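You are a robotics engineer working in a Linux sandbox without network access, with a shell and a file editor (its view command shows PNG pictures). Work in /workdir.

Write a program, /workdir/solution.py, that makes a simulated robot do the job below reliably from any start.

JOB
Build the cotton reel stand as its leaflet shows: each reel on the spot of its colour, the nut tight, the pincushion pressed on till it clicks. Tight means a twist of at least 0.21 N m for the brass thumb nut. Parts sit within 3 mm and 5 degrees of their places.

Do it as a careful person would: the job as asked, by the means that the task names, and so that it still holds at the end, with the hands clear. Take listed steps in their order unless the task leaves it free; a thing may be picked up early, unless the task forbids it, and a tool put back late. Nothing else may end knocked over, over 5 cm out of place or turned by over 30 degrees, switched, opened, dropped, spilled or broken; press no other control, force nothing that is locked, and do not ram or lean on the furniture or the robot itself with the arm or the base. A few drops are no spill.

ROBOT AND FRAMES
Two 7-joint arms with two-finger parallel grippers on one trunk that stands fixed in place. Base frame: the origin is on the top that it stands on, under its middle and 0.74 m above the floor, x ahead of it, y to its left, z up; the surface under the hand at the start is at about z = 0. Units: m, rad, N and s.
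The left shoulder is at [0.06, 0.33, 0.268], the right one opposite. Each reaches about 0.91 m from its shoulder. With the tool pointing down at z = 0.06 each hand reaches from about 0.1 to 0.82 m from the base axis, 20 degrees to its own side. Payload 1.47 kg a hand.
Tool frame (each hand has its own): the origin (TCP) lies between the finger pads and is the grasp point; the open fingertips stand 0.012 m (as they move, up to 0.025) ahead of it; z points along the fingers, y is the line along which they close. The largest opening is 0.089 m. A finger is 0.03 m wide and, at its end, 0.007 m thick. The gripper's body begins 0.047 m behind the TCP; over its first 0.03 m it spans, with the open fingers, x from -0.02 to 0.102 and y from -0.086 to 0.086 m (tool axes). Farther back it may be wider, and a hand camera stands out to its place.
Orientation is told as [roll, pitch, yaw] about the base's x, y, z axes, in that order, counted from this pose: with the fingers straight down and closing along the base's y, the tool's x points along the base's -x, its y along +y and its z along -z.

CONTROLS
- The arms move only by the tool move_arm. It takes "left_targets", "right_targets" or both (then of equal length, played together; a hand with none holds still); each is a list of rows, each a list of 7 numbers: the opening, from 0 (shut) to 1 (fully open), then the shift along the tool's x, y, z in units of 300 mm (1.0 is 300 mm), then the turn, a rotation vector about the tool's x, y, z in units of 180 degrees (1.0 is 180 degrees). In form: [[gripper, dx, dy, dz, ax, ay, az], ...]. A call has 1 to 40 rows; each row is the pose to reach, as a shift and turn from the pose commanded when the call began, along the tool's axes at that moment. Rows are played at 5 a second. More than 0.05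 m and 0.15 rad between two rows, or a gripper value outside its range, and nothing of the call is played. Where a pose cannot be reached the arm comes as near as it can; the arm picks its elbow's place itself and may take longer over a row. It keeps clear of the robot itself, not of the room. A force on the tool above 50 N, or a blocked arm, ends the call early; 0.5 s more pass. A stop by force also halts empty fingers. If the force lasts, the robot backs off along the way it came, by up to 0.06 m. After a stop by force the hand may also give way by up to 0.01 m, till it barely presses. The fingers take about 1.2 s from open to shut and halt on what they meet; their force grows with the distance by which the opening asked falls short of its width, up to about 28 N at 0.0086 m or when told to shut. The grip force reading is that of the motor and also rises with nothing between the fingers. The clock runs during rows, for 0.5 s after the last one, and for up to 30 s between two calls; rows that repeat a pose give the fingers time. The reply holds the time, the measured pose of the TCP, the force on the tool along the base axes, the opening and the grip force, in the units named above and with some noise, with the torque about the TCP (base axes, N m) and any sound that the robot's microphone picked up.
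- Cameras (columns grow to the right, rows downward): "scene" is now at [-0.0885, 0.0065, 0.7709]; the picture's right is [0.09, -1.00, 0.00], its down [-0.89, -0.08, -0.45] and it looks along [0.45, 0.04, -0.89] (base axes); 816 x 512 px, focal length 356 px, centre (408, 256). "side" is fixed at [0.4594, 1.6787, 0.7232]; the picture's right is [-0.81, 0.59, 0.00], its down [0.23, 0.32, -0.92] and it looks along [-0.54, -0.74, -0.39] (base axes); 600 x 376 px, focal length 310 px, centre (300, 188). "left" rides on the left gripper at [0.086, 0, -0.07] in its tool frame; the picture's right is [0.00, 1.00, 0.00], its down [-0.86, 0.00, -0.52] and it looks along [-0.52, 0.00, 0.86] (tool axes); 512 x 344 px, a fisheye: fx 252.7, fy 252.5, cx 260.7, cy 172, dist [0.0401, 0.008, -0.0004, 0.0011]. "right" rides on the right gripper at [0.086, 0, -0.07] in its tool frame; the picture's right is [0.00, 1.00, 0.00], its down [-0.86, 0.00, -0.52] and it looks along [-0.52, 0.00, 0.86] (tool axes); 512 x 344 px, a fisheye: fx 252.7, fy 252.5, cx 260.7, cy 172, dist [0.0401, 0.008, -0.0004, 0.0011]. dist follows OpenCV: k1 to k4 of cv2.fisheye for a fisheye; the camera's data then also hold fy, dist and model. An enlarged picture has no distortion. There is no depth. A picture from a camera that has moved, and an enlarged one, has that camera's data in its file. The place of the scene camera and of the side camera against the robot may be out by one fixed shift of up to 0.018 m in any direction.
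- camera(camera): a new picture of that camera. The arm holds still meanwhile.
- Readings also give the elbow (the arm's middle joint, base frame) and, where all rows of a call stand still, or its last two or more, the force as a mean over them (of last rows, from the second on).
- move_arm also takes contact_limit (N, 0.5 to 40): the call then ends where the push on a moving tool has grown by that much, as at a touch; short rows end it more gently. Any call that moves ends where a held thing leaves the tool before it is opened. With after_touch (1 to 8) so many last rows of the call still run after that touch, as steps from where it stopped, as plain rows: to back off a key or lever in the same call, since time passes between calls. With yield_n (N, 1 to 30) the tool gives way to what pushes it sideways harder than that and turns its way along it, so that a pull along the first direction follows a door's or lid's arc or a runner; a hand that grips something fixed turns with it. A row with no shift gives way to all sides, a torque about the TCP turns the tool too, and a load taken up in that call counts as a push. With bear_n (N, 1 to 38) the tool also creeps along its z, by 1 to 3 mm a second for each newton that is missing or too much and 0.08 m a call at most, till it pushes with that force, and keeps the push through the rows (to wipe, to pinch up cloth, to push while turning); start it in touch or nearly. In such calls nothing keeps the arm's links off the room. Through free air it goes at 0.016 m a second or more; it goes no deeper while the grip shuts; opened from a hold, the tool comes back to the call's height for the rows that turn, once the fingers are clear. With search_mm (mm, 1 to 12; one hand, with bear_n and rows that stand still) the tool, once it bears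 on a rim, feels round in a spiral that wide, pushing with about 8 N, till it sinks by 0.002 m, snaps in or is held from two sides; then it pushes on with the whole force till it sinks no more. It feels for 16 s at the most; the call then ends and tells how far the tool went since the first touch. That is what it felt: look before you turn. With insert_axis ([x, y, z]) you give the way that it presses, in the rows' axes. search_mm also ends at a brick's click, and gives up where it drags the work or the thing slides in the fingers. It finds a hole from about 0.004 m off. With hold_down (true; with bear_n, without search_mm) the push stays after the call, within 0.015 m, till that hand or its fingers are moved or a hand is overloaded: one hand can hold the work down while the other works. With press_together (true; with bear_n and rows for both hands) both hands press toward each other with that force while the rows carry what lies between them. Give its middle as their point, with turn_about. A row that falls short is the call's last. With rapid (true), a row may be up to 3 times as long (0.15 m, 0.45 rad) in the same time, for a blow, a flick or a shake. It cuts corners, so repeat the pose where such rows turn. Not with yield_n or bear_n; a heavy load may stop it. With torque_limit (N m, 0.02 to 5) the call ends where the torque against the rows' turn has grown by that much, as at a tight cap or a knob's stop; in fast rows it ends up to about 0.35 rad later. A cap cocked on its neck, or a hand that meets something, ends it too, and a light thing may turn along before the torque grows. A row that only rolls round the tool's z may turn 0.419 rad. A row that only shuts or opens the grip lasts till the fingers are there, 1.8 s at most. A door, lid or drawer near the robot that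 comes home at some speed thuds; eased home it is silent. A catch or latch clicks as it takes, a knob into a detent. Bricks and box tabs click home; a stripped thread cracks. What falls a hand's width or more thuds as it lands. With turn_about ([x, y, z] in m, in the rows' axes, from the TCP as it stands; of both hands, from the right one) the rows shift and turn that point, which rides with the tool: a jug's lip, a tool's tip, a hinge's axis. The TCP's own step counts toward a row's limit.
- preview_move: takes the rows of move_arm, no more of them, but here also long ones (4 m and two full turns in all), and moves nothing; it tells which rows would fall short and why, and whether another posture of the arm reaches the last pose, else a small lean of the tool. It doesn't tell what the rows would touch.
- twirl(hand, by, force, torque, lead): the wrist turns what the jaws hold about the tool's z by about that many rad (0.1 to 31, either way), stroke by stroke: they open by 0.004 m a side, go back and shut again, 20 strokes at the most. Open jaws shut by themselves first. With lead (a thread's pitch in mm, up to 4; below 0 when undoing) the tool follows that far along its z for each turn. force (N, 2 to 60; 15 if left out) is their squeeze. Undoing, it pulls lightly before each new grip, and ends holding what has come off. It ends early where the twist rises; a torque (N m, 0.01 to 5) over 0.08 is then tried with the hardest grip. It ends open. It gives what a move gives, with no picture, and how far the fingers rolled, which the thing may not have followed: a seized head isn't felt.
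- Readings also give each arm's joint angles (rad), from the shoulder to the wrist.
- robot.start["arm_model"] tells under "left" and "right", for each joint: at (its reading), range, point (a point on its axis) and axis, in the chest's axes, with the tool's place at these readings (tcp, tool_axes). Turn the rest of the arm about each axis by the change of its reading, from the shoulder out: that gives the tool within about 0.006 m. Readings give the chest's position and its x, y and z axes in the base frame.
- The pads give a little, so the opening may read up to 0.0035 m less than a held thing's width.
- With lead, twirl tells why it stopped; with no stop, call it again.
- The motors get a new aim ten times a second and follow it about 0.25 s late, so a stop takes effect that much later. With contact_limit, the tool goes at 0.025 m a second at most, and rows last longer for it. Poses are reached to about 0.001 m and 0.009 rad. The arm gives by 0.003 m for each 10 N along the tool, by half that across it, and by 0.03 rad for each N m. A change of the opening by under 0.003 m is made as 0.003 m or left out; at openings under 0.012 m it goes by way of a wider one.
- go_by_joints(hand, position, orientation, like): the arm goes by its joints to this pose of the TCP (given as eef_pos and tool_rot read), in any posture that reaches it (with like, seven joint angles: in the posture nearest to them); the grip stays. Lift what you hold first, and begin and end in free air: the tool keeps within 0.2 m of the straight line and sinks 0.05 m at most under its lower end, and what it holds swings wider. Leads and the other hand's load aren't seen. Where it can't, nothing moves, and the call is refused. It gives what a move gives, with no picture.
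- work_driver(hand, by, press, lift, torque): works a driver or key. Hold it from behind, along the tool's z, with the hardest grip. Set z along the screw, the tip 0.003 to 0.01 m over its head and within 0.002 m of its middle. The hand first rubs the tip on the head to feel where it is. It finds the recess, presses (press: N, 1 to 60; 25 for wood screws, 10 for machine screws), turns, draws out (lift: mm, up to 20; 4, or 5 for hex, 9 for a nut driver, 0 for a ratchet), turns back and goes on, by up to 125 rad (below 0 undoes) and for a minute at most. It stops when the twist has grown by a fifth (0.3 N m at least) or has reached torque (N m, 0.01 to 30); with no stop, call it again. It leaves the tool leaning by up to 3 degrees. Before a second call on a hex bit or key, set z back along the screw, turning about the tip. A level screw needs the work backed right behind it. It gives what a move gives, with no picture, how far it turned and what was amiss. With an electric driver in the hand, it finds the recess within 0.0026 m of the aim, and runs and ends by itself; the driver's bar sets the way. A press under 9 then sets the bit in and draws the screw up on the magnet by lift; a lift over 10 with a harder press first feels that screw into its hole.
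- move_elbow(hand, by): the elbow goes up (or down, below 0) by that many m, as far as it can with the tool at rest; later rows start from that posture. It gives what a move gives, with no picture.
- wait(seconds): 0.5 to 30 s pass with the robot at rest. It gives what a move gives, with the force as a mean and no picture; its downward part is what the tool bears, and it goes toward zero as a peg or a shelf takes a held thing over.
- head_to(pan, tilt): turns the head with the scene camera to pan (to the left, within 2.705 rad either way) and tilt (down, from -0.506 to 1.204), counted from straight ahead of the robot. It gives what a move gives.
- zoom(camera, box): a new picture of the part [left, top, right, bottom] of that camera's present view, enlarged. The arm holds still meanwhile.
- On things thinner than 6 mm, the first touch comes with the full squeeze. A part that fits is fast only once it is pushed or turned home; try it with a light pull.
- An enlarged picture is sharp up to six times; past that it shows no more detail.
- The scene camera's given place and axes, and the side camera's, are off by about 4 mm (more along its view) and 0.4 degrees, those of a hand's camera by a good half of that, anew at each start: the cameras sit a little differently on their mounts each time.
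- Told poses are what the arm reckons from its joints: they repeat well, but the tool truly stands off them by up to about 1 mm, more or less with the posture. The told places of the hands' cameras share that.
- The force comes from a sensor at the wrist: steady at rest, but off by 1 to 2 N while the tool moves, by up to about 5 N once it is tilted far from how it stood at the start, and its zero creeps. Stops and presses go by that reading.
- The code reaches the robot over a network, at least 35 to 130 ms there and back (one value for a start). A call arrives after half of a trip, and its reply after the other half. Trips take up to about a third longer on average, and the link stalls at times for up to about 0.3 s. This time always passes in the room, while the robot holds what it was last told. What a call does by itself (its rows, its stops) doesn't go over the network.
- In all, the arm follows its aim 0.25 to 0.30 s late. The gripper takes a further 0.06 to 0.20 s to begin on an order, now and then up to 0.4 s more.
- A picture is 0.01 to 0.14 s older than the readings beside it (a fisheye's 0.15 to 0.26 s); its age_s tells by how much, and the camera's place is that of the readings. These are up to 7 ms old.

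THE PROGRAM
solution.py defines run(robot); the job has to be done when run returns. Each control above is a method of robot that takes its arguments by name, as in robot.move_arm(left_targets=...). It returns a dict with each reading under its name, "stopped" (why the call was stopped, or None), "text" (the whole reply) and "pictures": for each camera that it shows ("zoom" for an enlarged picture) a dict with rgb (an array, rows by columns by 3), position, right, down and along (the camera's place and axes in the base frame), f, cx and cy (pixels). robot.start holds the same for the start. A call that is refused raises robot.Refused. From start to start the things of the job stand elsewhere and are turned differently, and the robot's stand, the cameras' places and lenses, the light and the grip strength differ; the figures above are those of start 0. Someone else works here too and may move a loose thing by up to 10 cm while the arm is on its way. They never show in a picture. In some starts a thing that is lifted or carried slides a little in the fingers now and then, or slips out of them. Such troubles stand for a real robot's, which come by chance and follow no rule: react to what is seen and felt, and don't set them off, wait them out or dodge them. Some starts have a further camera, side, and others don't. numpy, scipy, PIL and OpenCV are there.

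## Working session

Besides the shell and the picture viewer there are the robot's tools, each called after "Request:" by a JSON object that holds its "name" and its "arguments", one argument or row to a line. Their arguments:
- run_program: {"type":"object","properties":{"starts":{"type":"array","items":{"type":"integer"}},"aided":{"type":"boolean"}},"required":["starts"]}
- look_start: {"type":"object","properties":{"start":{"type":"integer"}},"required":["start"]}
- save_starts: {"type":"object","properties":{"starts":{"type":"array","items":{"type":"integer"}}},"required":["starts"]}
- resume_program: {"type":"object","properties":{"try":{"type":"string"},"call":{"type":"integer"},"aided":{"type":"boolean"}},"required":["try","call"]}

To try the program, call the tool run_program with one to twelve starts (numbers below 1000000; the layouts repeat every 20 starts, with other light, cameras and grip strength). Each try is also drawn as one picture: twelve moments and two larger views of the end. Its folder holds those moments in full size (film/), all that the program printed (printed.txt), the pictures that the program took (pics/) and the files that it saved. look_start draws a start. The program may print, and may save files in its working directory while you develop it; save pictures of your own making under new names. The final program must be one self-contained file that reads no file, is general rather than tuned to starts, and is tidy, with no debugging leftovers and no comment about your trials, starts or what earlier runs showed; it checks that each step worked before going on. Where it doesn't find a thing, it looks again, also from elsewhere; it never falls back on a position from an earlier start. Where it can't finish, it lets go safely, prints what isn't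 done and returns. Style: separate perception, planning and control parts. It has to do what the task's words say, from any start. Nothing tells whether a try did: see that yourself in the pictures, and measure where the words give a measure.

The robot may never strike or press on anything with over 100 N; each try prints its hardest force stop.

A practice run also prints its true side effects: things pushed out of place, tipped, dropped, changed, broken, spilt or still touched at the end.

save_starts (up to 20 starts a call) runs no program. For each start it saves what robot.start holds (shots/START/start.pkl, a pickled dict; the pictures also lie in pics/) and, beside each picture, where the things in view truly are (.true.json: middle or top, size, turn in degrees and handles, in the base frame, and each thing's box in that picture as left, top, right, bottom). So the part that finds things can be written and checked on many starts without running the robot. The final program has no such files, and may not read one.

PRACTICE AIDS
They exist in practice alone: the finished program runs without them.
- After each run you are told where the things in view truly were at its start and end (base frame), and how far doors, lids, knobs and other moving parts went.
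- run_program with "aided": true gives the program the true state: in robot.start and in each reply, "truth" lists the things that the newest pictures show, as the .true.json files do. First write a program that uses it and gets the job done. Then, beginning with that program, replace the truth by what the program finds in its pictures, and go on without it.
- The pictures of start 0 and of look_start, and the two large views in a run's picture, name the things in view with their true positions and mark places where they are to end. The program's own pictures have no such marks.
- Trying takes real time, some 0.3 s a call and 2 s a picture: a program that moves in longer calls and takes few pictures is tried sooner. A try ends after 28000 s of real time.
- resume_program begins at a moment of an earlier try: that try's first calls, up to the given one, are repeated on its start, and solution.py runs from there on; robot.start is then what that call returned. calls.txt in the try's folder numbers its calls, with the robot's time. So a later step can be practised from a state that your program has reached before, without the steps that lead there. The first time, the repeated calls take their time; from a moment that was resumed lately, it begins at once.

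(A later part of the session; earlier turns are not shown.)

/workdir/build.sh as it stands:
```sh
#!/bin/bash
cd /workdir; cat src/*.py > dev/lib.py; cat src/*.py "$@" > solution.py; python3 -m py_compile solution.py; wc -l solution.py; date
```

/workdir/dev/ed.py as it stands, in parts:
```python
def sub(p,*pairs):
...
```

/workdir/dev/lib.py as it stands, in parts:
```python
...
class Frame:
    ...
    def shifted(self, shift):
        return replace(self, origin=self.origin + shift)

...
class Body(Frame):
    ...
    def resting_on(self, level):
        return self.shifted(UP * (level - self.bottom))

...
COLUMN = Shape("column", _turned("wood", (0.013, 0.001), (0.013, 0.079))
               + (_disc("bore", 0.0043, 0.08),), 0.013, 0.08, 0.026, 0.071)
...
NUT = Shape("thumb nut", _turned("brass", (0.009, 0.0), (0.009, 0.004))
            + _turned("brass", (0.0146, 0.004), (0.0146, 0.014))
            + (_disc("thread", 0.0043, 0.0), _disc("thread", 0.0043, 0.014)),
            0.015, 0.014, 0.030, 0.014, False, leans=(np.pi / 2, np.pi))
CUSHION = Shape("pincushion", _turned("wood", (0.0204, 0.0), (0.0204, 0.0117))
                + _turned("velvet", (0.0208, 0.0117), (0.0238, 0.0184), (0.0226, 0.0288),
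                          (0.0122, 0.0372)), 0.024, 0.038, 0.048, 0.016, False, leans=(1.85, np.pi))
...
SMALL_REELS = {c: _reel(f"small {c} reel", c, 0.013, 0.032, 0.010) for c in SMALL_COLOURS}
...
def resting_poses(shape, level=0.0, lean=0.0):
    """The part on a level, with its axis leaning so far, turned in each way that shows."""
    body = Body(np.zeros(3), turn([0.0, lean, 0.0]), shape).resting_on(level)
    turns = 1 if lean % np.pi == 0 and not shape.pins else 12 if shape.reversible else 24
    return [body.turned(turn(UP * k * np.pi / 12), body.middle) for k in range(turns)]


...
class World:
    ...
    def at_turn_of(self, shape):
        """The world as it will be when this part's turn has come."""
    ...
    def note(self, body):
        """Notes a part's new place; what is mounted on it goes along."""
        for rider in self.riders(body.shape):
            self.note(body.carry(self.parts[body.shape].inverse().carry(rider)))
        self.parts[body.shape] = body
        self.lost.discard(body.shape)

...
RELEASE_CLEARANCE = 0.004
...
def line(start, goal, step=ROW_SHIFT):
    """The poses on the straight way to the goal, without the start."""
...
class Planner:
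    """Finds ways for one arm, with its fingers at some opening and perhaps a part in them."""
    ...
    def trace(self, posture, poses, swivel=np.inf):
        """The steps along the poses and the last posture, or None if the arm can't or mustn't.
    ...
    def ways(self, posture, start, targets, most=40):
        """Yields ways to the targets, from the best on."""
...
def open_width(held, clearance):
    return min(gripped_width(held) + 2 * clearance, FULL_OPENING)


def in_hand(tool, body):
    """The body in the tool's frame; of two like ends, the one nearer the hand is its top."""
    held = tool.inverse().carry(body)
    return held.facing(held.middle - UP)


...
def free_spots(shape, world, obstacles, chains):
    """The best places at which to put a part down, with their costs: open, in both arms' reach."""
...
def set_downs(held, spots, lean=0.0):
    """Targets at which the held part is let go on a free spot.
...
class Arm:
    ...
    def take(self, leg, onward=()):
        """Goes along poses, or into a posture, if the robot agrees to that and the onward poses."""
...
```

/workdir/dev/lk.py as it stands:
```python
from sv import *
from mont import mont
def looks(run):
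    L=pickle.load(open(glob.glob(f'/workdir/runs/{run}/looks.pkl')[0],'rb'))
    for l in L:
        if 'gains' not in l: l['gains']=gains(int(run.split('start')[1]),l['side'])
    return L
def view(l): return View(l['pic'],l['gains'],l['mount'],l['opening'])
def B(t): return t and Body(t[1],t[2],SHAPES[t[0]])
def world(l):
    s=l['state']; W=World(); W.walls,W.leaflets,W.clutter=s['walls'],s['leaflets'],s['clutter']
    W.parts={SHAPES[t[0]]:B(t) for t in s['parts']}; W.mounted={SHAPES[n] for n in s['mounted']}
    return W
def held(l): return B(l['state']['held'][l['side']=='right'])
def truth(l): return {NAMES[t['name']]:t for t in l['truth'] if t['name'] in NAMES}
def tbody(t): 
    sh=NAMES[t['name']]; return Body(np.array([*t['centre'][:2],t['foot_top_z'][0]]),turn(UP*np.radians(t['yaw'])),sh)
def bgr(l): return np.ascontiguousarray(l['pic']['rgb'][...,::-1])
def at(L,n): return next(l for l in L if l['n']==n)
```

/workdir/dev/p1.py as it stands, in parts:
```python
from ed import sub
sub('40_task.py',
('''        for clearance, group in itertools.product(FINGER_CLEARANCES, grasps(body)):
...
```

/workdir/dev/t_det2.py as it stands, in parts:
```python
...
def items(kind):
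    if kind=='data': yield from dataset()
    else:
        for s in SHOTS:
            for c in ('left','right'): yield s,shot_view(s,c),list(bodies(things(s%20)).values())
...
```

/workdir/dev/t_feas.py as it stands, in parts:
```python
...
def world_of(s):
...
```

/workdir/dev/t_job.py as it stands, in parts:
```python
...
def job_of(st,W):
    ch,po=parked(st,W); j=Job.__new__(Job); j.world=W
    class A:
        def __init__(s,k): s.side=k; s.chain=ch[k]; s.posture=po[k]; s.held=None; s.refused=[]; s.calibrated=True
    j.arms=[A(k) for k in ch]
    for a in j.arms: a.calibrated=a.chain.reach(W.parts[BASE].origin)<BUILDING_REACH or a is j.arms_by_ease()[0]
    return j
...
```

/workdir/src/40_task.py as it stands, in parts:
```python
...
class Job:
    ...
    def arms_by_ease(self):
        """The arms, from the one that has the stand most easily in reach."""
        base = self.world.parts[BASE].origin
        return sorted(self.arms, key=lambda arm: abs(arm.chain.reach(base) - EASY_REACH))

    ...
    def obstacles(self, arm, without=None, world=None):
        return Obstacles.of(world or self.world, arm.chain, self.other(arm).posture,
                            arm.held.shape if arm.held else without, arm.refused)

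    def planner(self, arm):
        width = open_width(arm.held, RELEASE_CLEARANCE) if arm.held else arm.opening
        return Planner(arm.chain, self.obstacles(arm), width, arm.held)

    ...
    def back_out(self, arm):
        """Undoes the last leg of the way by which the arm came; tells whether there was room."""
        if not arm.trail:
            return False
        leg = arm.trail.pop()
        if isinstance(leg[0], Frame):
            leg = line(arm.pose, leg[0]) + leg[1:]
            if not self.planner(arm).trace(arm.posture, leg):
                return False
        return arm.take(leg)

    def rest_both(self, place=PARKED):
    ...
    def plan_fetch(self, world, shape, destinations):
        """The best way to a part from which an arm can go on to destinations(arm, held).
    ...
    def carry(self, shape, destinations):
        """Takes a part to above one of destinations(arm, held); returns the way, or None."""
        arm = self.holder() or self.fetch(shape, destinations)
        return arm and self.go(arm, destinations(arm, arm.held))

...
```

```bash
sleep 240; cat /tmp/j0.txt /tmp/j1.txt; cat /workdir/dev/drop2.py; cat /workdir/dev/log.py; cat /workdir/dev/t_smoke.py
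```

```text
0 col:l3.4/t0.3 red:l1.6 ora:r1.8 yel:l1.7/t0.3 gre:l1.4 blu:l1.4 pur:l2.1/t0.3 tie:r2.3 swh:r1.8 sbl:l1.8 spi:r2.1 nut:l1.9 pin:r1.3 HEM [] [['l', 'r'], ['l', 'r']] 5 53
1 col:r3.6 red:r1.6 ora:r1.9 yel:r1.7 gre:r1.8 blu:r2.0 pur:r1.6/t0.3 tie:r2.0/t0.3 swh:r2.6/t0.6 sbl:r2.1/t0.3 spi:r2.2/t0.6 nut:r1.3 pin:r1.2 HEM [] [['r'], ['r']] 3 7
2 col:l3.4 red:l1.6 ora:l2.4/t-0.6 yel:l1.7/t0.6 gre:l1.6/t0.3 blu:r1.6 pur:l1.9/t0.6 tie:r2.3 swh:r1.8 sbl:l1.8 spi:r2.4/t0.6 nut:r1.6 pin:r1.4 HEM [] [['l', 'r'], ['l', 'r']] 1 53
3 col:l2.2/t0.6 red:l1.7 ora:r1.7 yel:l1.8/t0.3 gre:l1.4 blu:l1.5 pur:l2.0/t0.3 tie:r2.3 swh:r2.1/t0.3 sbl:RELAY spi:l1.8 nut:r1.5/t0.3 pin:r1.3 HEM ['small black reel'] [['l', 'r'], ['l', 'r']] 5 31
4 col:r3.6 red:l1.8 ora:r1.6 yel:l1.7 gre:l2.0/t0.6 blu:r1.6 pur:r1.7 tie:r2.3 swh:r2.5/t0.3 sbl:r2.0/t0.3 spi:r1.7 nut:r1.5 pin:r1.2 HEM [] [['r', 'l'], ['r', 'l']] 9 32
5 col:l3.2/t0.3 red:l1.7/t0.6 ora:l1.7 yel:l1.4 gre:l1.6 blu:l1.5 pur:l1.7 tie:r2.3 swh:r1.8 sbl:l1.6 spi:r2.3/t0.3 nut:r1.6 pin:r1.3 HEM [] [['l', 'r'], ['l', 'r']] 3 25
10 col:r3.6 red:r2.0/t0.3 ora:r1.7 yel:r1.6 gre:r1.3 blu:r2.2/t0.3 pur:r2.2/t0.9 tie:r2.1 swh:r2.1/t0.6 sbl:r1.9 spi:r2.2 nut:r1.3 pin:r1.5 HEM [] [['r'], ['r']] 2 12
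11 col:l3.6 red:l1.6 ora:r1.6 yel:r1.5 gre:l1.8 blu:l1.6 pur:l1.7 tie:r2.3 swh:l2.0 sbl:l2.1 spi:r2.3/t0.6 nut:r1.4/t0.6 pin:r1.2/t0.3 HEM [] [['r', 'l'], ['r', 'l']] 6 24
12 col:l3.2 red:l1.4/t0.3 ora:l1.3 yel:l1.3 gre:l1.8/t0.3 blu:l1.5 pur:l2.0/t0.3 tie:r2.3/t0.6 swh:r1.9 sbl:r1.7 spi:r1.8 nut:r1.4 pin:r1.2 HEM [] [['l', 'r'], ['l', 'r']] 13 37
13 col:l3.3/t0.3 red:l1.7 ora:l1.9 yel:l1.7 gre:l1.5 blu:l1.5 pur:r1.6 tie:r2.3 swh:r1.9 sbl:r1.9 spi:l1.9 nut:r1.5 pin:r1.8 HEM [] [['r', 'l'], ['r', 'l']] 3 15
14 col:r3.4 red:l1.6 ora:l1.5 yel:l1.8/t0.3 gre:l1.7 blu:r1.4/t0.3 pur:r1.7 tie:r1.9/t0.3 swh:r2.3 sbl:r1.6 spi:r1.6 nut:r1.2 pin:r1.2 HEM [] [['r', 'l'], ['r', 'l']] 9 28
15 col:l3.5 red:l1.7 ora:l1.6 yel:l1.6 gre:l1.6 blu:l2.0/t0.6 pur:l2.0 tie:r2.5/t0.3 swh:l2.3 sbl:l2.4/t0.6 spi:r1.9 nut:r1.6 pin:r1.6 HEM [] [['l', 'r'], ['l', 'r']] 1 41
16 col:l3.6 red:r1.4 ora:l1.8 yel:l1.6 gre:l1.5 blu:r1.5 pur:l1.9 tie:r2.4 swh:r2.2/t0.3 sbl:r1.9 spi:r1.8 nut:r1.7/t0.6 pin:r1.3 HEM [] [['r', 'l'], ['r', 'l']] 1 22


# ---- development only: drop the nut and the pincushion again and again
HOST[NUT] = HOST[CUSHION] = BASE
def _after_spot(r, w, view, shapes):
    for s in w.fallen & r & {NUT, CUSHION}:
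        b = w.parts[s]; key = s.name.split()[-1]
        t = next((t for t in _L['truth'] or [] if key in t['name']), None)
        _note('    seen', s.name, _mm(b.middle), 'lean', round(np.degrees(np.arccos(b.axes[2, 2]))), 'true', t and (_mm(t['centre']), t['tilt']))
_wrap(World, 'spot', _after_spot)
def _build(job):
    job.look_round()
    rng = np.random.default_rng(int(abs(job.link.robot.start['left_eef_pos'][0] * 1e4)) + 1)
    def step(shape):
        job.find_lost()
        way = job.bring(shape); arm = job.holder()
        job.line_up(arm, way)
        t = next((t for t in _L['truth'] or [] if shape.name.split()[-1] in t['name']), None)
        _note('== OVER PIN', shape.name, 'true', t and (_mm(t['centre']), t['tilt']), 'base', _mm(job.world.parts[BASE].origin))
        arm.rise(0.03)
        spot = free_spots(shape, job.world, job.obstacles(arm), [a.chain for a in job.arms])[0][0]
        lean = rng.uniform(0, 0.6)
        job.go(arm, [Target(tool_pose(spot + UP * rng.uniform(0.17, 0.24), y, lean)) for y in YAWS])
        poses = [arm.pose.shifted(UP * 0.004 * k) for k in range(5)]
        arm.width = arm.opening + 0.008; arm.play(poses)
        _note('== DROP', shape.name); arm.set_width(0.0)
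        job.withdraw()
    for k in range(9):
        shape = (NUT, NUT, CUSHION)[k % 3]
        try:
            job.persist(step, shape)
        except Unfinished as e:
            _note('== FAILED', shape.name, e); return
Job.build = _build


# ---- development logging (never part of the final file)
import pickle, time, traceback, sys
np.set_printoptions(precision=4, suppress=True, linewidth=200)
_LOG = []; _L = {}
def _note(*a):
    _L['f'].write(f"[{_L['n']:3d} {_L['link'].readings['time_s']:6.1f}] " + ' '.join(str(round(float(x), 4)) if isinstance(x, (float, np.floating)) else str(x) for x in a) + '\n'); _L['f'].flush()
def _mm(v): return np.round(np.asarray(v) * 1000, 1).tolist()
def _wrap(cls, name, after=None, before=None):
    orig = getattr(cls, name)
    def f(*a, **k):
        if before: before(*a, **k)
        r = orig(*a, **k)
        if after: after(r, *a, **k)
        return r
    setattr(cls, name, f)
class _G:
    def __getattr__(s, k): return globals()[k]
    def __setattr__(s, k, v): globals()[k] = v
def _after_call(r, link, control, **k):
    _L['n'] += 1
    t = r if isinstance(r, str) else r['text']
    if control == 'preview_move':
        if 'every' not in t: _note('PREVIEW', t[:200])
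        return
    extra = [l for l in t.split('\n') if not l.startswith(('left_', 'right_', 'time_s', 'chest', 'head ')) and l.strip()]
    if control in ('move_arm', 'twirl', 'go_by_joints') and (r['stopped'] or 'heard' in t or 'search_mm' in k or control == 'twirl'):
        side = k.get('hand') or ('left' if 'left_targets' in k else 'right')
        _note('  *', control, {a: b for a, b in k.items() if 'targets' not in a and a not in ('like', 'position', 'orientation')}, r[side + '_eef_pos'], 'F', r[side + '_force'], 'open', r[side + '_opening'], ' | '.join(extra)[:420])
    if control in ('camera', 'zoom'):
        _L['pic'] = r['pictures'][k['camera'] if control == 'camera' else 'zoom']; _L['truth'] = r.get('truth')
_wrap(Link, 'call', _after_call)
def _state(job):
    w = job.world; B = lambda b: b and (b.shape.name, b.origin, b.axes)
    return dict(parts=[B(b) for b in w.parts.values()], mounted=[s.name for s in w.mounted], held=[B(a.held) for a in job.arms], walls=w.walls, leaflets=w.leaflets, clutter=w.clutter,
                joints=[a.posture.joints for a in job.arms])
def _after_look(v, arm, pts):
    pic = dict(_L['pic'])
    _LOG.append(dict(n=_L['n'], tag=sys._getframe(2).f_code.co_name, side=arm.side, pic=pic, gains=arm.gains, mount=arm.mount_error, opening=arm.opening, truth=_L['truth'], state=_state(_L['job'])))
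_wrap(Arm, 'look', _after_look)
_wrap(Job, 'mount', before=lambda j, s: _note('== mount', s.name))
_wrap(Job, 'move_aside', before=lambda j, s: _note('== aside', s.name))
_wrap(Job, 'find_lost', before=lambda j: j.world.lost and _note('== search', [s.name for s in j.world.lost]))
_wrap(Job, 'sweep', before=lambda j, s: _note('== sweep', s.name))
_wrap(Job, 'look_round', lambda r, j: _note('shift', _mm(j.head.shift), 'walls', j.world.walls))
_wrap(_G(), 'calibrate', lambda r, v, f: _note('calib', len(v), _mm(r[0]), 'base', r[1].origin, round(np.degrees(r[1].yaw), 1), 'miss', _mm(r[2])))
_wrap(Job, 'grasp', before=lambda j, a, e, p: _note('grasp', a.side, 'tilt', round(-np.arcsin(p.axes[2, 0]), 2), 'yaw', round(np.degrees(p.yaw)), e.origin))
def _after_fit(r, view, *a, **k):
    who = sys._getframe(2).f_code.co_name
    if who == "fit_any_twist": who = sys._getframe(3).f_code.co_name
    if who in ('measure_between_fingers', 'track', 'line_up', 'confirm'):
        b0 = view.tool.carry(a[0]) if who == 'line_up' else a[0]
        d = r.body.origin - b0.origin
        _note('   ', who[:7], r.body.shape.name[:8], 'sup', round(r.support, 2), 'n', len(r.edges.local) if r.edges else 0, 'd', _mm(d @ view.tool.axes if who[0] in 'ml' else d), 'rot', np.round(np.degrees(rotation_vector(r.body.axes @ b0.axes.T)), 1).tolist())
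for _n in ('fit_resting', 'fit_held', 'fit_on_pin'): _wrap(_G(), _n, _after_fit)
_wrap(_G(), 'judge', lambda r, *a, **k: _note('    judge', round(r.score, 2)) if k.get('alone') is False else None)
_mi = Mishap.__init__
def _minit(s, m): _mi(s, m); _note('!! MISHAP', m)
Mishap.__init__ = _minit
_ji = Job.__init__
def _jinit(s, robot): _ji(s, robot); _L.update(job=s, link=s.link, n=0, f=open('trace.txt', 'w'))
Job.__init__ = _jinit
_run = run
def run(robot):
    try:
        _run(robot)
    except Exception:
        _note(traceback.format_exc()); print(traceback.format_exc()[-300:])
    finally:
        _note('end cpu', round(time.process_time()))
        pickle.dump(_LOG, open('looks.pkl', 'wb'))
from lk import *
import time
L=looks('025_start60')
for n in (320,323):
    l=at(L,n); W=world(l); t=time.time(); b=W.confirm(view(l),TIER,landing_height(TIER)); print(n,b and np.degrees(b.yaw),time.time()-t)
    for tw in (1.0,2.5):
        W.parts[BASE]=W.parts[BASE].turned(turn(UP*tw),W.parts[BASE].origin); t=time.time()
        b=W.confirm(view(l),TIER,landing_height(TIER)); print(' ',tw,b and np.degrees(b.yaw),time.time()-t)
for l in L:
    if l['n']>340 and l['tag'] in('line_up','inspect','stand_over','square_tier'):
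        W=world(l); v=view(l); h=held(l); y=W.parts[TIER].yaw; out=[]
        sh=W.loose()[0] if W.loose() else None
        cover=v.tool.carry(h) if h else W.seat(sh) if l['tag']=='inspect' and sh else None
        for tw in (0,0.35):
            W=world(l); W.note(W.parts[TIER].turned(turn(UP*tw),W.parts[TIER].origin))
            if cover is not None and not h: cover=W.seat(sh)
            t=time.time(); ok=W.track(v,TIER,cover); out.append((ok,round(np.degrees(W.parts[TIER].yaw-y),1),round(time.time()-t,1)))
        print(l['n'],l['tag'],out)
```

```bash
cd /workdir/dev; cat ed.py; cat t_feas.py | head -60; cat t_s.py; cat /tmp/j0.txt /tmp/j1.txt | tail -n 30 | cut -c1-260 | grep -v "^[0-5] \|^1[0-6] "
```

```text
def sub(p,*pairs):
    p='/workdir/src/'+p
    s=open(p).read()
    for a,b in pairs:
        if isinstance(a,tuple):
            assert s.count(a[0])==1,(p,a,s.count(a[0]))
            i=s.index(a[0]); j=s.index(a[1],i) if a[1] else len(s); s=s[:i]+b+s[j:]
        else:
            assert s.count(a)==1,(p,a,s.count(a))
            s=s.replace(a,b)
    open(p,'w').write(s)
from sv import *
import sys,time,os
def world_of(s):
    st=pickle.load(open(f'../shots/{s}/start.pkl','rb')); v=shot_view(s,'scene'); T=things(s)
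    W=World(); W.read_room(v)
    if 'reel stand leaflet' in T:
        c=T['reel stand leaflet']['centre']; W.leaflets=[np.array([c[0]-.0965,c[1],0])]+[l for l in W.leaflets if abs(l[1]-c[1])>.3]
    if os.path.exists(f'clutter{s}.pkl'): W.clutter=pickle.load(open(f'clutter{s}.pkl','rb'))
    elif 'red peg' in T:
        x,y,_=T['red peg']['centre']; W.clutter=np.array([(x-a,y+b,.015,.125) for a in (0,.045) for b in (0,.06)]+[(x-a,y+b,.02,.035) for a in np.arange(0,.13,.02) for b in (0,.03,.06)])
    for b in bodies(T).values(): W.note(b)
    return st,W
def parked(st,W):
    ch={k:Chain(st['arm_model'][k],st['chest position']) for k in ('left','right')}
    po={k:ch[k].posture(np.array(st[k+'_joint angles'])) for k in ch}
    for k,o in (('left','right'),('right','left')):
      for args in ((-.35,.55),(.7,.48)):
        P=Planner(ch[k],Obstacles.of(W,ch[k],po[o]),.08)
        po[k]=P.level_elbow(po[k]) or po[k]
        w=next(P.ways(po[k],po[k].tool,rest_poses(ch[k],*args)),None)
        if w is None: print('no rest',k,args); continue
        po[k]=P.level_elbow(w.posture) or w.posture
    return ch,po
if __name__=='__main__':
  for s in map(int,sys.argv[1:]):
    st,W=world_of(s); ch,po=parked(st,W); out=[]; t0=time.time()
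    for shape in LOOSE_PARTS:
        plans={k:plan_fetch(ch[k],Obstacles.of(W,ch[k],po[o],shape),po[k],W.parts[shape],lambda h:seatings(h,W.seat(shape))) for k,o in (('left','right'),('right','left'))}
        ok={k:p for k,p in plans.items() if p}
        name=shape.name.replace(' reel','').replace('small ','s').replace('upper ','').replace('thumb ','')[:3]
        if ok:
            k=min(ok,key=lambda k:ok[k].cost); p=ok[k]; tilt=np.arcsin(p.target.axes[2,0])
            out.append(f"{name}:{k[0].upper() if len(ok)==2 else k[0]}{p.cost:.1f}"+(f"/t{tilt:.1f}" if abs(tilt)>.01 else ''))
        else:
            rel=[k[0] for k,o in (('left','right'),('right','left')) for ob in [Obstacles.of(W,ch[k],po[o],shape)] if plan_fetch(ch[k],ob,po[k],W.parts[shape],lambda h:set_downs(h,free_spots(shape,W,ob,ch.values())))]
            out.append(f"{name}:RELAY{rel}")
        W.note(W.seat(shape)); W.mounted.add(shape)
    print(s,' '.join(out),round(time.time()-t0),flush=True)
from lk import *
import sys,time
for run in sys.argv[1:]:
    lost=[]
    for l in looks(run):
        if l['tag']=='survey': lost=l['lost']
        elif l['tag']!='sweep': continue
        if not lost: continue
        v=view(l); W=world(l); T=truth(l); t0=time.time()
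        for name in lost:
            sh=SHAPES[name]; W.fallen={sh}
            if sh is BASE: continue
            F=[(s,b) for poses in W.ways_to_rest(sh) for b,s in sightings(v,poses) if s>0.45 and W._is_open(v,b,W.stand())]
            F.sort(key=lambda x:-x[0]); t=T.get(sh)
            if l['tag']=='sweep' and not F: continue
            err=lambda b: t and round(1000*np.linalg.norm(b.middle-t['centre']))
            print(run,l['n'],l['tag'],name,'true',t and (round(t['centre'][2]*1000),t['tilt']),[(round(s,2),round(b.bottom*1000),round(np.degrees(np.arccos(b.axes[2,2]))),err(b)) for s,b in F[:4]],round(time.time()-t0),flush=True)
17 col:l3.3/t0.3 red:l1.4 ora:l1.7 yel:l1.5 gre:l1.8 blu:r1.7 pur:l1.7 tie:r2.7/t0.3 swh:l1.8 sbl:l1.8 spi:l1.9 nut:r1.7 pin:r1.4 HEM [] [['l', 'r'], ['l', 'r']] 3 27
```

```bash
cd /workdir/dev; python3 - <<'E'
from ed import sub
sub('40_task.py',('''        leg = arm.trail.pop()
        if isinstance(leg[0], Frame):
            leg = line(arm.pose, leg[0]) + leg[1:]
            if not self.planner(arm).trace(arm.posture, leg):
                return False
        return arm.take(leg)
''','''        leg = arm.trail[-1]
        if isinstance(leg[0], Frame):
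            leg = line(arm.pose, leg[0]) + leg[1:]
            if not self.planner(arm).trace(arm.posture, leg):
                return False
        return arm.take(leg) and bool(arm.trail.pop())
'''))
E
cd ..; ./build.sh; cd dev
cat > t_flip.py <<'E'
from t_job import *
def relay(j,W,sh):
    log=[]
    for k in range(6):
        p=j.plan_fetch(W,sh,partial(to_seat,W))
        if p: return log+[f"seat {p[0].side[0]} t{np.arcsin(p[1].target.axes[2,0]):.1f}"]
        spots=free_spots(sh,W,j.obstacles(j.arms_by_ease()[0]),[a.chain for a in j.arms])
        for lean in (0.0,) if W.parts[sh].upright else (0.0,*sh.leans):
            p=j.plan_fetch(W,sh,lambda _,h:set_downs(h,spots,lean))
            if p: break
        if not p: return log+['STUCK']
        a,w=p; held=in_hand(w.target,W.parts[sh])
        P=Planner(a.chain,j.obstacles(a,sh),open_width(held,RELEASE_CLEARANCE),held)
        o=next(P.ways(w.posture,w.above,set_downs(held,spots,lean)))
        b=o.target.carry(held); log.append(f"{a.side[0]} t{np.arcsin(w.target.axes[2,0]):.1f}->lean {lean:.1f} bottom {b.bottom*1000:.0f} tool {np.degrees(np.arccos(-o.target.axes[2,2])):.0f}")
        W.note(b.resting_on(0.0))
    return log+['LOOP']
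for s in map(int,sys.argv[1:]):
    st,W0=world_of(s); j=job_of(st,W0); rng=np.random.default_rng(s)
    for sh,lean in ((NUT,np.pi),(NUT,np.pi/2),(CUSHION,np.pi),(CUSHION,1.85),(COLUMN,np.pi/2),(SMALL_REELS['pink'],np.pi/2)):
        W=W0.at_turn_of(sh); j.world=W; t0=time.time()
        b=resting_poses(sh,0.0,lean); b=b[rng.integers(len(b))]
        b=b.shifted((W.parts[sh].middle-b.middle)*[1,1,0]); W.note(b)
        print(s,sh.name,round(lean,2),relay(j,W,sh),round(time.time()-t0),flush=True)
E
(timeout 550 python3 t_flip.py 4 17 > /tmp/f0.txt 2>&1 &) ; timeout 550 python3 t_flip.py 1 12 > /tmp/f1.txt 2>&1; sleep 20; cat /tmp/f0.txt /tmp/f1.txt;  cat /tmp/j0.txt /tmp/j1.txt | cut -c1-260 | grep -v "^[0-5] \|^1[0-7] "
```

```text
2366 solution.py
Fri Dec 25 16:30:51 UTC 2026
4 thumb nut 3.14 ['r t0.9->lean 1.6 bottom 11 tool 38', 'r t-0.6->lean 1.6 bottom 1 tool 34', 'seat r t-0.3'] 55
4 thumb nut 1.57 ['seat r t-0.6'] 1
4 pincushion 3.14 ['l t-0.3->lean 1.9 bottom 1 tool 57', 'r t-0.6->lean 1.9 bottom 1 tool 34', 'seat r t-0.3'] 87
4 pincushion 1.85 ['seat r t-0.6'] 1
4 column 1.57 ['seat r t-0.6'] 4
4 small pink reel 1.57 ['seat r t-0.6'] 0
17 thumb nut 3.14 ['l t-0.6->lean 1.6 bottom 13 tool 57', 'seat l t0.0'] 56
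17 thumb nut 1.57 ['seat r t0.0'] 6
1 thumb nut 3.14 ['l t-0.6->lean 1.6 bottom 13 tool 57', 'seat r t0.0'] 60
1 thumb nut 1.57 ['seat r t-0.6'] 1
1 pincushion 3.14 ['r t-0.3->lean 1.9 bottom 1 tool 57', 'seat r t0.0'] 42
1 pincushion 1.85 ['seat r t0.0'] 3
1 column 1.57 ['seat r t-0.6'] 0
1 small pink reel 1.57 ['r t0.6->lean 1.6 bottom 1 tool 0', 'seat r t-0.6'] 25
12 thumb nut 3.14 ['r t-0.6->lean 1.6 bottom 13 tool 57', 'seat r t-0.6'] 27
12 thumb nut 1.57 ['seat r t0.0'] 2
12 pincushion 3.14 ['r t-0.3->lean 1.9 bottom 1 tool 57', 'seat r t-0.6'] 82
12 pincushion 1.85 ['seat r t-0.6'] 1
12 column 1.57 ['seat l t-0.6'] 3
12 small pink reel 1.57 ['seat r t-0.6'] 1
6 col:l3.5 red:l1.6/t0.3 ora:l1.4 yel:l1.5 gre:l1.3 blu:l2.3/t-0.6 pur:l2.2/t0.3 tie:r2.3 swh:r1.7 sbl:l1.7 spi:r1.7 nut:l1.6 pin:r1.3/t0.3 HEM [] [['l', 'r'], ['l', 'r']] 1 155
7 col:l3.4 red:l1.5 ora:l1.6 yel:l1.5 gre:l1.5 blu:l1.3 pur:l1.9 tie:r2.4 swh:r2.3/t0.6 sbl:r2.0 spi:r2.2/t0.3 nut:r1.6 pin:r1.4 HEM [] [['l', 'r'], ['l', 'r']] 4 60
8 col:l3.4 red:l1.5 ora:l1.6 yel:l1.8/t0.3 gre:l1.6 blu:r1.8/t0.3 pur:l1.8 tie:r2.4 swh:r1.7 sbl:r1.8 spi:l1.7 nut:r1.5 pin:r1.3/t0.3 HEM [] [['r', 'l'], ['r', 'l']] 8 55
18 col:l3.6 red:l1.5/t0.3 ora:l1.4/t0.3 yel:l1.4 gre:l2.0 blu:l1.6 pur:r2.0 tie:r2.5 swh:r2.9/t0.6 sbl:r1.9 spi:r2.1 nut:l1.5 pin:r1.4 HEM [] [['l', 'r'], ['l', 'r']] 4 27
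19 col:l3.2/t0.3 red:r1.4 ora:l1.9/t0.3 yel:l1.5 gre:l1.4 blu:l1.4 pur:l1.7/t-0.6 tie:r2.6 swh:r1.8 sbl:r2.0 spi:l1.8 nut:RELAY pin:r1.5/t0.3 HEM [] [['l', 'r'], ['l', 'r']] 2 65
```

```bash
cd /workdir/dev; cat /tmp/j0.txt | tail -1; cat > t_q.py <<'E'
import sys; sys.argv=sys.argv[:1]
from t_flip import *
st,W0=world_of(19); j=job_of(st,W0)
for sh,b in W0.parts.items(): print(sh.name,b.origin.round(3))
print(W0.walls,W0.leaflets,[ (a.side,a.calibrated) for a in j.arms])
W=W0.at_turn_of(NUT); j.world=W
print(relay(j,W,NUT))
E
time python3 t_q.py; ls ../runs | grep -i "19\|39\|59\|79"; grep -h "== \|MISHAP" ../runs/*start19/trace.txt | tail -20
```

```text
9 col:l3.4 red:r1.5 ora:l1.6 yel:l1.6/t0.3 gre:l1.4 blu:r1.7 pur:l1.7 tie:r2.5 swh:r1.9 sbl:l1.8 spi:l2.3 nut:l1.5 pin:r1.4 HEM [] [['l', 'r'], ['l', 'r']] 6 32
base [0.355 0.011 0.   ]
red reel [ 0.196 -0.042  0.   ]
orange reel [0.258 0.414 0.   ]
yellow reel [0.379 0.157 0.   ]
green reel [0.393 0.236 0.   ]
blue reel [0.309 0.184 0.   ]
purple reel [0.135 0.246 0.   ]
small white reel [ 0.38  -0.419  0.   ]
small black reel [ 0.322 -0.131  0.   ]
small pink reel [0.149 0.039 0.   ]
column [0.28  0.287 0.   ]
upper tier [ 0.364 -0.245  0.   ]
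thumb nut [ 0.042 -0.224  0.   ]
pincushion [ 0.242 -0.379  0.   ]
(0.7140000000000002, -0.6180000000000001) [array([0.4805, 0.01  , 0.    ]), array([0.505, 0.842, 0.   ])] [('left', np.True_), ('right', np.True_)]
['r t-0.6->lean 0.0 bottom 1 tool 33', 'seat r t0.0']
010_start19
011_start19
012_start19
016_start19
019_start0
019_start10
019_start11
019_start3
019_start8
[506 1088.3] !! MISHAP the right arm fell short
[507 1090.6] !! MISHAP the right arm fell short
[507 1090.6] == mount pincushion
[510 1092.3] !! MISHAP the stand is not where it was
[510 1092.3] == mount pincushion
[510 1092.3] == search base
[521 1104.2] == sweep base
[644 1340.1] !! MISHAP the right arm fell short
[644 1340.1] == mount pincushion
[644 1340.1] == search base
[673 1385.5] !! MISHAP the right arm fell short
[674 1386.9] !! MISHAP the right arm fell short
[674 1386.9] == mount pincushion
[677 1388.7] !! MISHAP the stand is not where it was
[677 1388.7] == mount pincushion
[677 1388.7] == search base
[692 1404.9] == sweep base
[787 1586.4] == aside pincushion
[795 1601.2] !! MISHAP the right arm was stopped: stopped in row 7 (right hand): the held thing left the tool; the commanded pose is now the measured one
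[799 1609.4] !! MISHAP the right arm fell short
real	0m17.610s
user	0m17.214s
sys	0m0.135s
```

```bash
cd /workdir; ./build.sh dev/log.py
```

```text
2438 solution.py
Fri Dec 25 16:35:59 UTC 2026
```

Request:
{"name": "run_program", "arguments": {
  "starts": [79,74,75,76,77,78]
}}

```text
start 79: the program ran to its end; ended at 926 s after 502 calls; force stops 0; side effects: none; picture: runs/030_start79/film.png
truly, at the start (base frame, m): reel stand base middle [0.355, 0.011, 0.09], turned -85.0 degrees; red cotton reel middle [0.196, -0.042, 0.023], turned -165.0 degrees; orange cotton reel middle [0.258, 0.414, 0.023], turned 74.0 degrees; yellow cotton reel middle [0.379, 0.157, 0.023], turned 65.0 degrees; green cotton reel middle [0.392, 0.236, 0.023], turned 70.0 degrees; blue cotton reel middle [0.309, 0.184, 0.023], turned 41.0 degrees; purple cotton reel middle [0.134, 0.246, 0.023], turned -130.0 degrees; small white cotton reel middle [0.38, -0.419, 0.016], turned 134.0 degrees; small black cotton reel middle [0.322, -0.131, 0.016], turned 6.0 degrees; small pink cotton reel middle [0.149, 0.039, 0.016], turned 126.0 degrees; turned column middle [0.279, 0.287, 0.04], turned -129.0 degrees; upper tier middle [0.364, -0.245, 0.022], turned 118.0 degrees; brass thumb nut middle [0.043, -0.224, 0.007], turned 60.0 degrees; pincushion middle [0.242, -0.379, 0.019], turned 116.0 degrees; reel stand leaflet middle [0.577, 0.01, 0.133], turned -90.0 degrees; red peg middle [0.408, 0.53, 0.065], turned 90.0 degrees
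truly, at the end (base frame, m): reel stand base middle [0.356, 0.011, 0.09], turned -85.0 degrees; red cotton reel middle [0.361, -0.053, 0.049], turned -127.0 degrees; orange cotton reel middle [0.413, -0.017, 0.049], turned 128.0 degrees; yellow cotton reel middle [0.408, 0.047, 0.049], turned 3.0 degrees; green cotton reel middle [0.35, 0.074, 0.049], turned 98.0 degrees; blue cotton reel middle [0.297, 0.037, 0.049], turned 104.0 degrees; purple cotton reel middle [0.303, -0.026, 0.049], turned 137.0 degrees; small white cotton reel middle [0.377, -0.019, 0.13], turned -101.0 degrees; small black cotton reel middle [0.371, 0.044, 0.13], turned 40.0 degrees; small pink cotton reel middle [0.318, 0.007, 0.13], turned 37.0 degrees; turned column middle [0.355, 0.011, 0.066], turned -123.0 degrees; upper tier middle [0.355, 0.011, 0.128], turned -86.0 degrees; brass thumb nut middle [0.356, 0.011, 0.157], turned 97.0 degrees; pincushion middle [0.356, 0.011, 0.188], turned 117.0 degrees; red peg middle [0.351, 0.53, 0.065], turned 90.0 degrees; red peg middle [0.351, 0.59, 0.065], turned 90.0 degrees
The stand is built.

start 74: the program ran to its end; ended at 698 s after 440 calls; force stops 0; side effects: none; picture: runs/030_start74/film.png
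truly, at the start (base frame, m): reel stand base middle [0.248, -0.099, 0.09], turned 14.0 degrees; red cotton reel middle [0.326, 0.145, 0.023], turned -22.0 degrees; orange cotton reel middle [0.344, 0.09, 0.023], turned -173.0 degrees; yellow cotton reel middle [0.162, 0.142, 0.023], turned -64.0 degrees; green cotton reel middle [0.466, 0.071, 0.023], turned 8.0 degrees; blue cotton reel middle [0.258, -0.274, 0.023], turned -102.0 degrees; purple cotton reel middle [0.414, -0.25, 0.023], turned -26.0 degrees; small white cotton reel middle [0.539, -0.487, 0.016], turned 146.0 degrees; small black cotton reel middle [0.253, -0.588, 0.016], turned -2.0 degrees; small pink cotton reel middle [0.396, -0.463, 0.016], turned -87.0 degrees; turned column middle [0.4, -0.103, 0.04], turned -136.0 degrees; upper tier middle [0.286, -0.412, 0.022], turned -25.0 degrees; brass thumb nut middle [0.184, -0.557, 0.007], turned -1.0 degrees; pincushion middle [0.407, -0.528, 0.019], turned 37.0 degrees; reel stand leaflet middle [0.565, -0.2, 0.133], turned -89.0 degrees; red peg middle [0.408, 0.33, 0.065], turned 90.0 degrees
truly, at the end (base frame, m): reel stand base middle [0.248, -0.099, 0.09], turned 14.0 degrees; red cotton reel middle [0.31, -0.083, 0.049], turned 113.0 degrees; orange cotton reel middle [0.266, -0.037, 0.049], turned -156.0 degrees; yellow cotton reel middle [0.203, -0.052, 0.049], turned 87.0 degrees; green cotton reel middle [0.185, -0.114, 0.049], turned -29.0 degrees; blue cotton reel middle [0.231, -0.159, 0.049], turned 139.0 degrees; purple cotton reel middle [0.293, -0.144, 0.049], turned -45.0 degrees; small white cotton reel middle [0.539, -0.487, 0.016], turned 146.0 degrees; small black cotton reel middle [0.253, -0.588, 0.016], turned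 -2.0 degrees; small pink cotton reel middle [0.396, -0.463, 0.016], turned -87.0 degrees; turned column middle [0.249, -0.099, 0.066], turned -136.0 degrees; upper tier middle [0.248, -0.098, 0.128], turned 12.0 degrees; brass thumb nut middle [0.184, -0.557, 0.007], turned -1.0 degrees; pincushion middle [0.407, -0.528, 0.019], turned 37.0 degrees; red peg middle [0.351, 0.39, 0.065], turned 90.0 degrees
Trying again: the upper tier is still turned.
Trying again: the upper tier is still turned.
Trying again: the upper tier is still turned.
Trying again: the upper tier is still turned.
Trying again: the upper tier is still turned.
Trying again: the upper tier is still turned.
Trying again: the upper tier is still turned.
Stopped because 7 attempts at one step failed. Not done: the small white reel is not in its place; the small black reel is not in its place; the small pink reel is not in its place; the thumb nut is not in its place; the pincushion is not in its place; the nut is not tight; the pincushion is not pressed on.

start 75: the program ran to its end; ended at 936 s after 479 calls; force stops 0; side effects: none; picture: runs/030_start75/film.png
truly, at the start (base frame, m): reel stand base middle [0.411, 0.018, 0.09], turned 10.0 degrees; red cotton reel middle [0.245, 0.086, 0.023], turned 141.0 degrees; orange cotton reel middle [0.522, 0.358, 0.023], turned 10.0 degrees; yellow cotton reel middle [0.402, 0.42, 0.023], turned -98.0 degrees; green cotton reel middle [0.169, 0.085, 0.023], turned -30.0 degrees; blue cotton reel middle [0.2, 0.41, 0.023], turned 120.0 degrees; purple cotton reel middle [0.334, 0.293, 0.023], turned 128.0 degrees; small white cotton reel middle [0.289, -0.28, 0.016], turned -124.0 degrees; small black cotton reel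 middle [0.138, 0.19, 0.016], turned -157.0 degrees; small pink cotton reel middle [0.363, -0.316, 0.016], turned -95.0 degrees; turned column middle [0.52, 0.455, 0.04], turned -165.0 degrees; upper tier middle [0.13, -0.134, 0.022], turned -6.0 degrees; brass thumb nut middle [0.528, -0.216, 0.007], turned -162.0 degrees; pincushion middle [0.62, -0.247, 0.019], turned 92.0 degrees; reel stand leaflet middle [0.627, 0.06, 0.133], turned -90.0 degrees; red peg middle [0.401, 0.58, 0.065], turned 90.0 degrees
truly, at the end (base frame, m): reel stand base middle [0.411, 0.018, 0.09], turned 10.0 degrees; red cotton reel middle [0.474, 0.029, 0.049], turned 142.0 degrees; orange cotton reel middle [0.432, 0.078, 0.049], turned 12.0 degrees; yellow cotton reel middle [0.369, 0.066, 0.049], turned -40.0 degrees; green cotton reel middle [0.347, 0.007, 0.049], turned 45.0 degrees; blue cotton reel middle [0.388, -0.043, 0.049], turned -52.0 degrees; purple cotton reel middle [0.452, -0.032, 0.049], turned 141.0 degrees; small white cotton reel middle [0.438, 0.042, 0.13], turned -138.0 degrees; small black cotton reel middle [0.375, 0.03, 0.13], turned 110.0 degrees; small pink cotton reel middle [0.418, -0.019, 0.13], turned 41.0 degrees; turned column middle [0.411, 0.018, 0.066], turned -169.0 degrees; upper tier middle [0.411, 0.018, 0.128], turned 11.0 degrees; brass thumb nut middle [0.411, 0.018, 0.157], turned -175.0 degrees; pincushion middle [0.411, 0.018, 0.188], turned 93.0 degrees; red peg middle [0.401, 0.58, 0.065], turned 90.0 degrees
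The stand is built.

start 76: the program ran to its end; ended at 920 s after 498 calls; force stops 0; side effects: none; picture: runs/030_start76/film.png
truly, at the start (base frame, m): reel stand base middle [0.414, -0.036, 0.09], turned -85.0 degrees; red cotton reel middle [0.237, -0.153, 0.023], turned -18.0 degrees; orange cotton reel middle [0.501, 0.368, 0.023], turned -89.0 degrees; yellow cotton reel middle [0.314, 0.317, 0.023], turned -39.0 degrees; green cotton reel middle [0.411, 0.243, 0.023], turned -153.0 degrees; blue cotton reel middle [0.209, 0.016, 0.023], turned -15.0 degrees; purple cotton reel middle [0.29, 0.175, 0.023], turned -29.0 degrees; small white cotton reel middle [0.133, -0.098, 0.016], turned 127.0 degrees; small black cotton reel middle [0.512, -0.363, 0.016], turned -179.0 degrees; small pink cotton reel middle [0.424, -0.391, 0.016], turned 77.0 degrees; turned column middle [0.405, 0.122, 0.04], turned 11.0 degrees; upper tier middle [0.378, -0.24, 0.022], turned 65.0 degrees; brass thumb nut middle [0.145, -0.238, 0.007], turned -38.0 degrees; pincushion middle [0.308, -0.441, 0.019], turned 1.0 degrees; reel stand leaflet middle [0.627, -0.04, 0.133], turned -90.0 degrees; red peg middle [0.458, 0.48, 0.065], turned 90.0 degrees
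truly, at the end (base frame, m): reel stand base middle [0.414, -0.036, 0.09], turned -85.0 degrees; red cotton reel middle [0.419, -0.099, 0.049], turned 7.0 degrees; orange cotton reel middle [0.471, -0.062, 0.049], turned -179.0 degrees; yellow cotton reel middle [0.465, 0.001, 0.049], turned -62.0 degrees; green cotton reel middle [0.407, 0.028, 0.049], turned -125.0 degrees; blue cotton reel middle [0.356, -0.009, 0.049], turned -108.0 degrees; purple cotton reel middle [0.361, -0.072, 0.049], turned 88.0 degrees; small white cotton reel middle [0.436, -0.064, 0.13], turned 102.0 degrees; small black cotton reel middle [0.429, -0.001, 0.13], turned 175.0 degrees; small pink cotton reel middle [0.377, -0.039, 0.13], turned 24.0 degrees; turned column middle [0.414, -0.036, 0.066], turned -4.0 degrees; upper tier middle [0.414, -0.035, 0.128], turned -84.0 degrees; brass thumb nut middle [0.414, -0.036, 0.157], turned -44.0 degrees; pincushion middle [0.414, -0.036, 0.188], turned 2.0 degrees; red peg middle [0.401, 0.48, 0.065], turned 90.0 degrees; red peg middle [0.401, 0.54, 0.065], turned 90.0 degrees
Trying again: the thumb nut is not between the fingers.
Trying again: things round the thumb nut have moved.
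The stand is built.

start 77: the program ran to its end; ended at 1036 s after 496 calls; force stops 0; side effects: none; picture: runs/030_start77/film.png
truly, at the start (base frame, m): reel stand base middle [0.409, 0.051, 0.09], turned 94.0 degrees; red cotton reel middle [0.337, 0.214, 0.023], turned 128.0 degrees; orange cotton reel middle [0.597, 0.39, 0.023], turned -119.0 degrees; yellow cotton reel middle [0.325, 0.458, 0.023], turned -92.0 degrees; green cotton reel middle [0.417, 0.198, 0.023], turned 34.0 degrees; blue cotton reel middle [0.24, 0.159, 0.023], turned -6.0 degrees; purple cotton reel middle [0.46, 0.381, 0.023], turned -135.0 degrees; small white cotton reel middle [0.142, 0.072, 0.016], turned -17.0 degrees; small black cotton reel middle [0.241, -0.075, 0.016], turned 71.0 degrees; small pink cotton reel middle [0.256, 0.076, 0.016], turned 16.0 degrees; turned column middle [0.173, 0.133, 0.04], turned -162.0 degrees; upper tier middle [0.129, -0.155, 0.022], turned -126.0 degrees; brass thumb nut middle [0.372, -0.288, 0.007], turned -162.0 degrees; pincushion middle [0.339, -0.111, 0.019], turned -103.0 degrees; reel stand leaflet middle [0.627, 0.06, 0.133], turned -90.0 degrees; red peg middle [0.401, 0.58, 0.065], turned 90.0 degrees
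truly, at the end (base frame, m): reel stand base middle [0.405, 0.054, 0.09], turned 98.0 degrees; red cotton reel middle [0.396, 0.118, 0.049], turned -34.0 degrees; orange cotton reel middle [0.346, 0.079, 0.049], turned -86.0 degrees; yellow cotton reel middle [0.354, 0.016, 0.049], turned -5.0 degrees; green cotton reel middle [0.414, -0.009, 0.049], turned 101.0 degrees; blue cotton reel middle [0.464, 0.03, 0.049], turned -121.0 degrees; purple cotton reel middle [0.456, 0.094, 0.049], turned -8.0 degrees; small white cotton reel middle [0.383, 0.084, 0.13], turned 23.0 degrees; small black cotton reel middle [0.391, 0.021, 0.13], turned -170.0 degrees; small pink cotton reel middle [0.442, 0.059, 0.13], turned -22.0 degrees; turned column middle [0.405, 0.054, 0.066], turned -151.0 degrees; upper tier middle [0.405, 0.054, 0.128], turned 97.0 degrees; brass thumb nut middle [0.405, 0.054, 0.157], turned 128.0 degrees; pincushion middle [0.405, 0.054, 0.188], turned -103.0 degrees; red peg middle [0.401, 0.58, 0.065], turned 90.0 degrees
Trying again: the purple reel does not slide down.
While withdrawing: the left arm fell short.
Trying again: the left arm fell short.
While withdrawing: the left arm fell short.
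Trying again: the right arm fell short.
The stand is built.

start 78: the program ran to its end; ended at 932 s after 493 calls; force stops 0; side effects: none; picture: runs/030_start78/film.png
truly, at the start (base frame, m): reel stand base middle [0.352, 0.097, 0.09], turned 100.0 degrees; red cotton reel middle [0.238, 0.303, 0.023], turned -150.0 degrees; orange cotton reel middle [0.304, 0.342, 0.023], turned -23.0 degrees; yellow cotton reel middle [0.282, 0.456, 0.023], turned -54.0 degrees; green cotton reel middle [0.485, 0.143, 0.023], turned 1.0 degrees; blue cotton reel middle [0.417, 0.297, 0.023], turned -93.0 degrees; purple cotton reel middle [0.191, 0.13, 0.023], turned 8.0 degrees; small white cotton reel middle [0.165, -0.228, 0.016], turned 145.0 degrees; small black cotton reel middle [0.306, -0.262, 0.016], turned -147.0 degrees; small pink cotton reel middle [0.541, -0.277, 0.016], turned 172.0 degrees; turned column middle [0.569, 0.363, 0.04], turned -143.0 degrees; upper tier middle [0.353, -0.172, 0.022], turned 175.0 degrees; brass thumb nut middle [0.213, -0.061, 0.007], turned -20.0 degrees; pincushion middle [0.429, -0.334, 0.019], turned -166.0 degrees; red peg middle [0.458, 0.58, 0.065], turned 90.0 degrees; red peg middle [0.401, 0.58, 0.065], turned 90.0 degrees
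truly, at the end (base frame, m): reel stand base middle [0.352, 0.097, 0.09], turned 100.0 degrees; red cotton reel middle [0.34, 0.161, 0.049], turned -85.0 degrees; orange cotton reel middle [0.291, 0.12, 0.049], turned 83.0 degrees; yellow cotton reel middle [0.302, 0.057, 0.049], turned 9.0 degrees; green cotton reel middle [0.362, 0.034, 0.049], turned 136.0 degrees; blue cotton reel middle [0.411, 0.076, 0.049], turned 172.0 degrees; purple cotton reel middle [0.4, 0.139, 0.049], turned 143.0 degrees; small white cotton reel middle [0.328, 0.126, 0.13], turned -8.0 degrees; small black cotton reel middle [0.337, 0.063, 0.13], turned -166.0 degrees; small pink cotton reel middle [0.387, 0.103, 0.13], turned 83.0 degrees; turned column middle [0.351, 0.097, 0.066], turned -151.0 degrees; upper tier middle [0.351, 0.097, 0.128], turned 99.0 degrees; brass thumb nut middle [0.352, 0.097, 0.157], turned -62.0 degrees; pincushion middle [0.352, 0.097, 0.188], turned -171.0 degrees; red peg middle [0.401, 0.58, 0.065], turned 90.0 degrees
Trying again: the green reel is not between the fingers.
Trying again: things round the green reel have moved.
The stand is built.
```

```bash
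cd /workdir/runs; sed -n '/== mount upper tier/,$p' 030_start74/trace.txt | cut -c1-330
```

```text
[286  478.2] == mount upper tier
[289  484.1] grasp right tilt -0.3 yaw -60 [ 0.2853 -0.4114  0.    ]
[293  489.5]     measure upper ti sup 0.73 n 175 d [0.8, -0.8, 0.2] rot [0.0, 0.0, -0.0]
[295  491.2]     measure upper ti sup 0.73 n 157 d [0.1, -0.8, 0.0] rot [0.0, 0.0, -0.0]
[302  500.1]     line_up upper ti sup 0.81 n 155 d [-0.5, 0.0, 0.5] rot [-0.1, -0.2, 0.1]
[302  500.1]     track base sup 0.7 n 511 d [0.4, 1.0, 0.0] rot [0.0, 0.0, 0.0]
[304  503.1]   * move_arm {'contact_limit': 10.0} [0.248, -0.0953, 0.2284] F [0.4, -1.3, 0.7] open 0.0235 right joints allow a turn about the tool's z of: [5.934, -2.269] | stopped in row 2 (right hand): the force on the tool changed by as much as was asked; the commanded pose now lies on the row's line, as far along as the tool
[305  511.8]   * move_arm {'bear_n': 8, 'search_mm': 3, 'insert_axis': [-0.2993232603374321, 0.0007829900872879911, 0.9541514412018111]} [0.2467, -0.098, 0.1553] F [-0.1, -0.8, 0.9] open 0.0235 right joints allow a turn about the tool's z of: [5.934, -0.873] | the right tool went since the first touch: [-0.0014, -0.003, -0.0731]
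[309  515.9]     confirm upper ti sup 0.74 n 223 d [0.6, -1.1, -0.3] rot [0.0, 0.0, -2.7]
[309  515.9]     judge 0.84
[319  529.4]     track base sup 0.82 n 806 d [-0.1, -0.5, 0.0] rot [0.0, 0.0, -0.0]
[326  539.2]     track upper ti sup 0.8 n 239 d [-0.6, 0.0, 0.0] rot [0.0, 0.0, -3.4]
[326  539.2] !! MISHAP the upper tier is still turned
[337  554.0]     track base sup 0.78 n 818 d [-0.1, -0.3, 0.0] rot [0.0, 0.0, 0.0]
[344  563.9]     track upper ti sup 0.79 n 240 d [0.3, 0.1, 0.0] rot [0.0, 0.0, -3.5]
[344  563.9] !! MISHAP the upper tier is still turned
[355  579.0]     track base sup 0.79 n 817 d [0.2, 0.2, 0.0] rot [0.0, 0.0, -0.0]
[362  588.9]     track upper ti sup 0.77 n 239 d [-0.3, -0.3, 0.0] rot [0.0, 0.0, -3.1]
[362  588.9] !! MISHAP the upper tier is still turned
[373  603.8]     track base sup 0.67 n 824 d [0.2, -0.2, 0.0] rot [0.0, 0.0, 0.3]
[380  613.7]     track upper ti sup 0.84 n 238 d [0.9, 1.2, 0.0] rot [0.0, 0.0, -3.7]
[380  613.7] !! MISHAP the upper tier is still turned
[391  628.4]     track base sup 0.82 n 809 d [-0.4, 0.4, 0.0] rot [0.0, 0.0, -0.4]
[398  638.5]     track upper ti sup 0.79 n 241 d [-0.5, -0.9, 0.0] rot [0.0, 0.0, -2.7]
[398  638.5] !! MISHAP the upper tier is still turned
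[411  654.9]     track base sup 0.81 n 815 d [-0.0, -0.3, 0.0] rot [0.0, 0.0, 0.1]
[418  665.0]     track upper ti sup 0.8 n 239 d [-0.0, 0.5, 0.0] rot [0.0, 0.0, -4.0]
[418  665.0] !! MISHAP the upper tier is still turned
[429  680.3]     track base sup 0.8 n 825 d [0.1, 0.2, 0.0] rot [0.0, 0.0, -0.0]
[436  690.4]     track upper ti sup 0.78 n 241 d [-0.2, -0.4, 0.0] rot [0.0, 0.0, -2.5]
[436  690.4] !! MISHAP the upper tier is still turned
[440  697.6] end cpu 120
```

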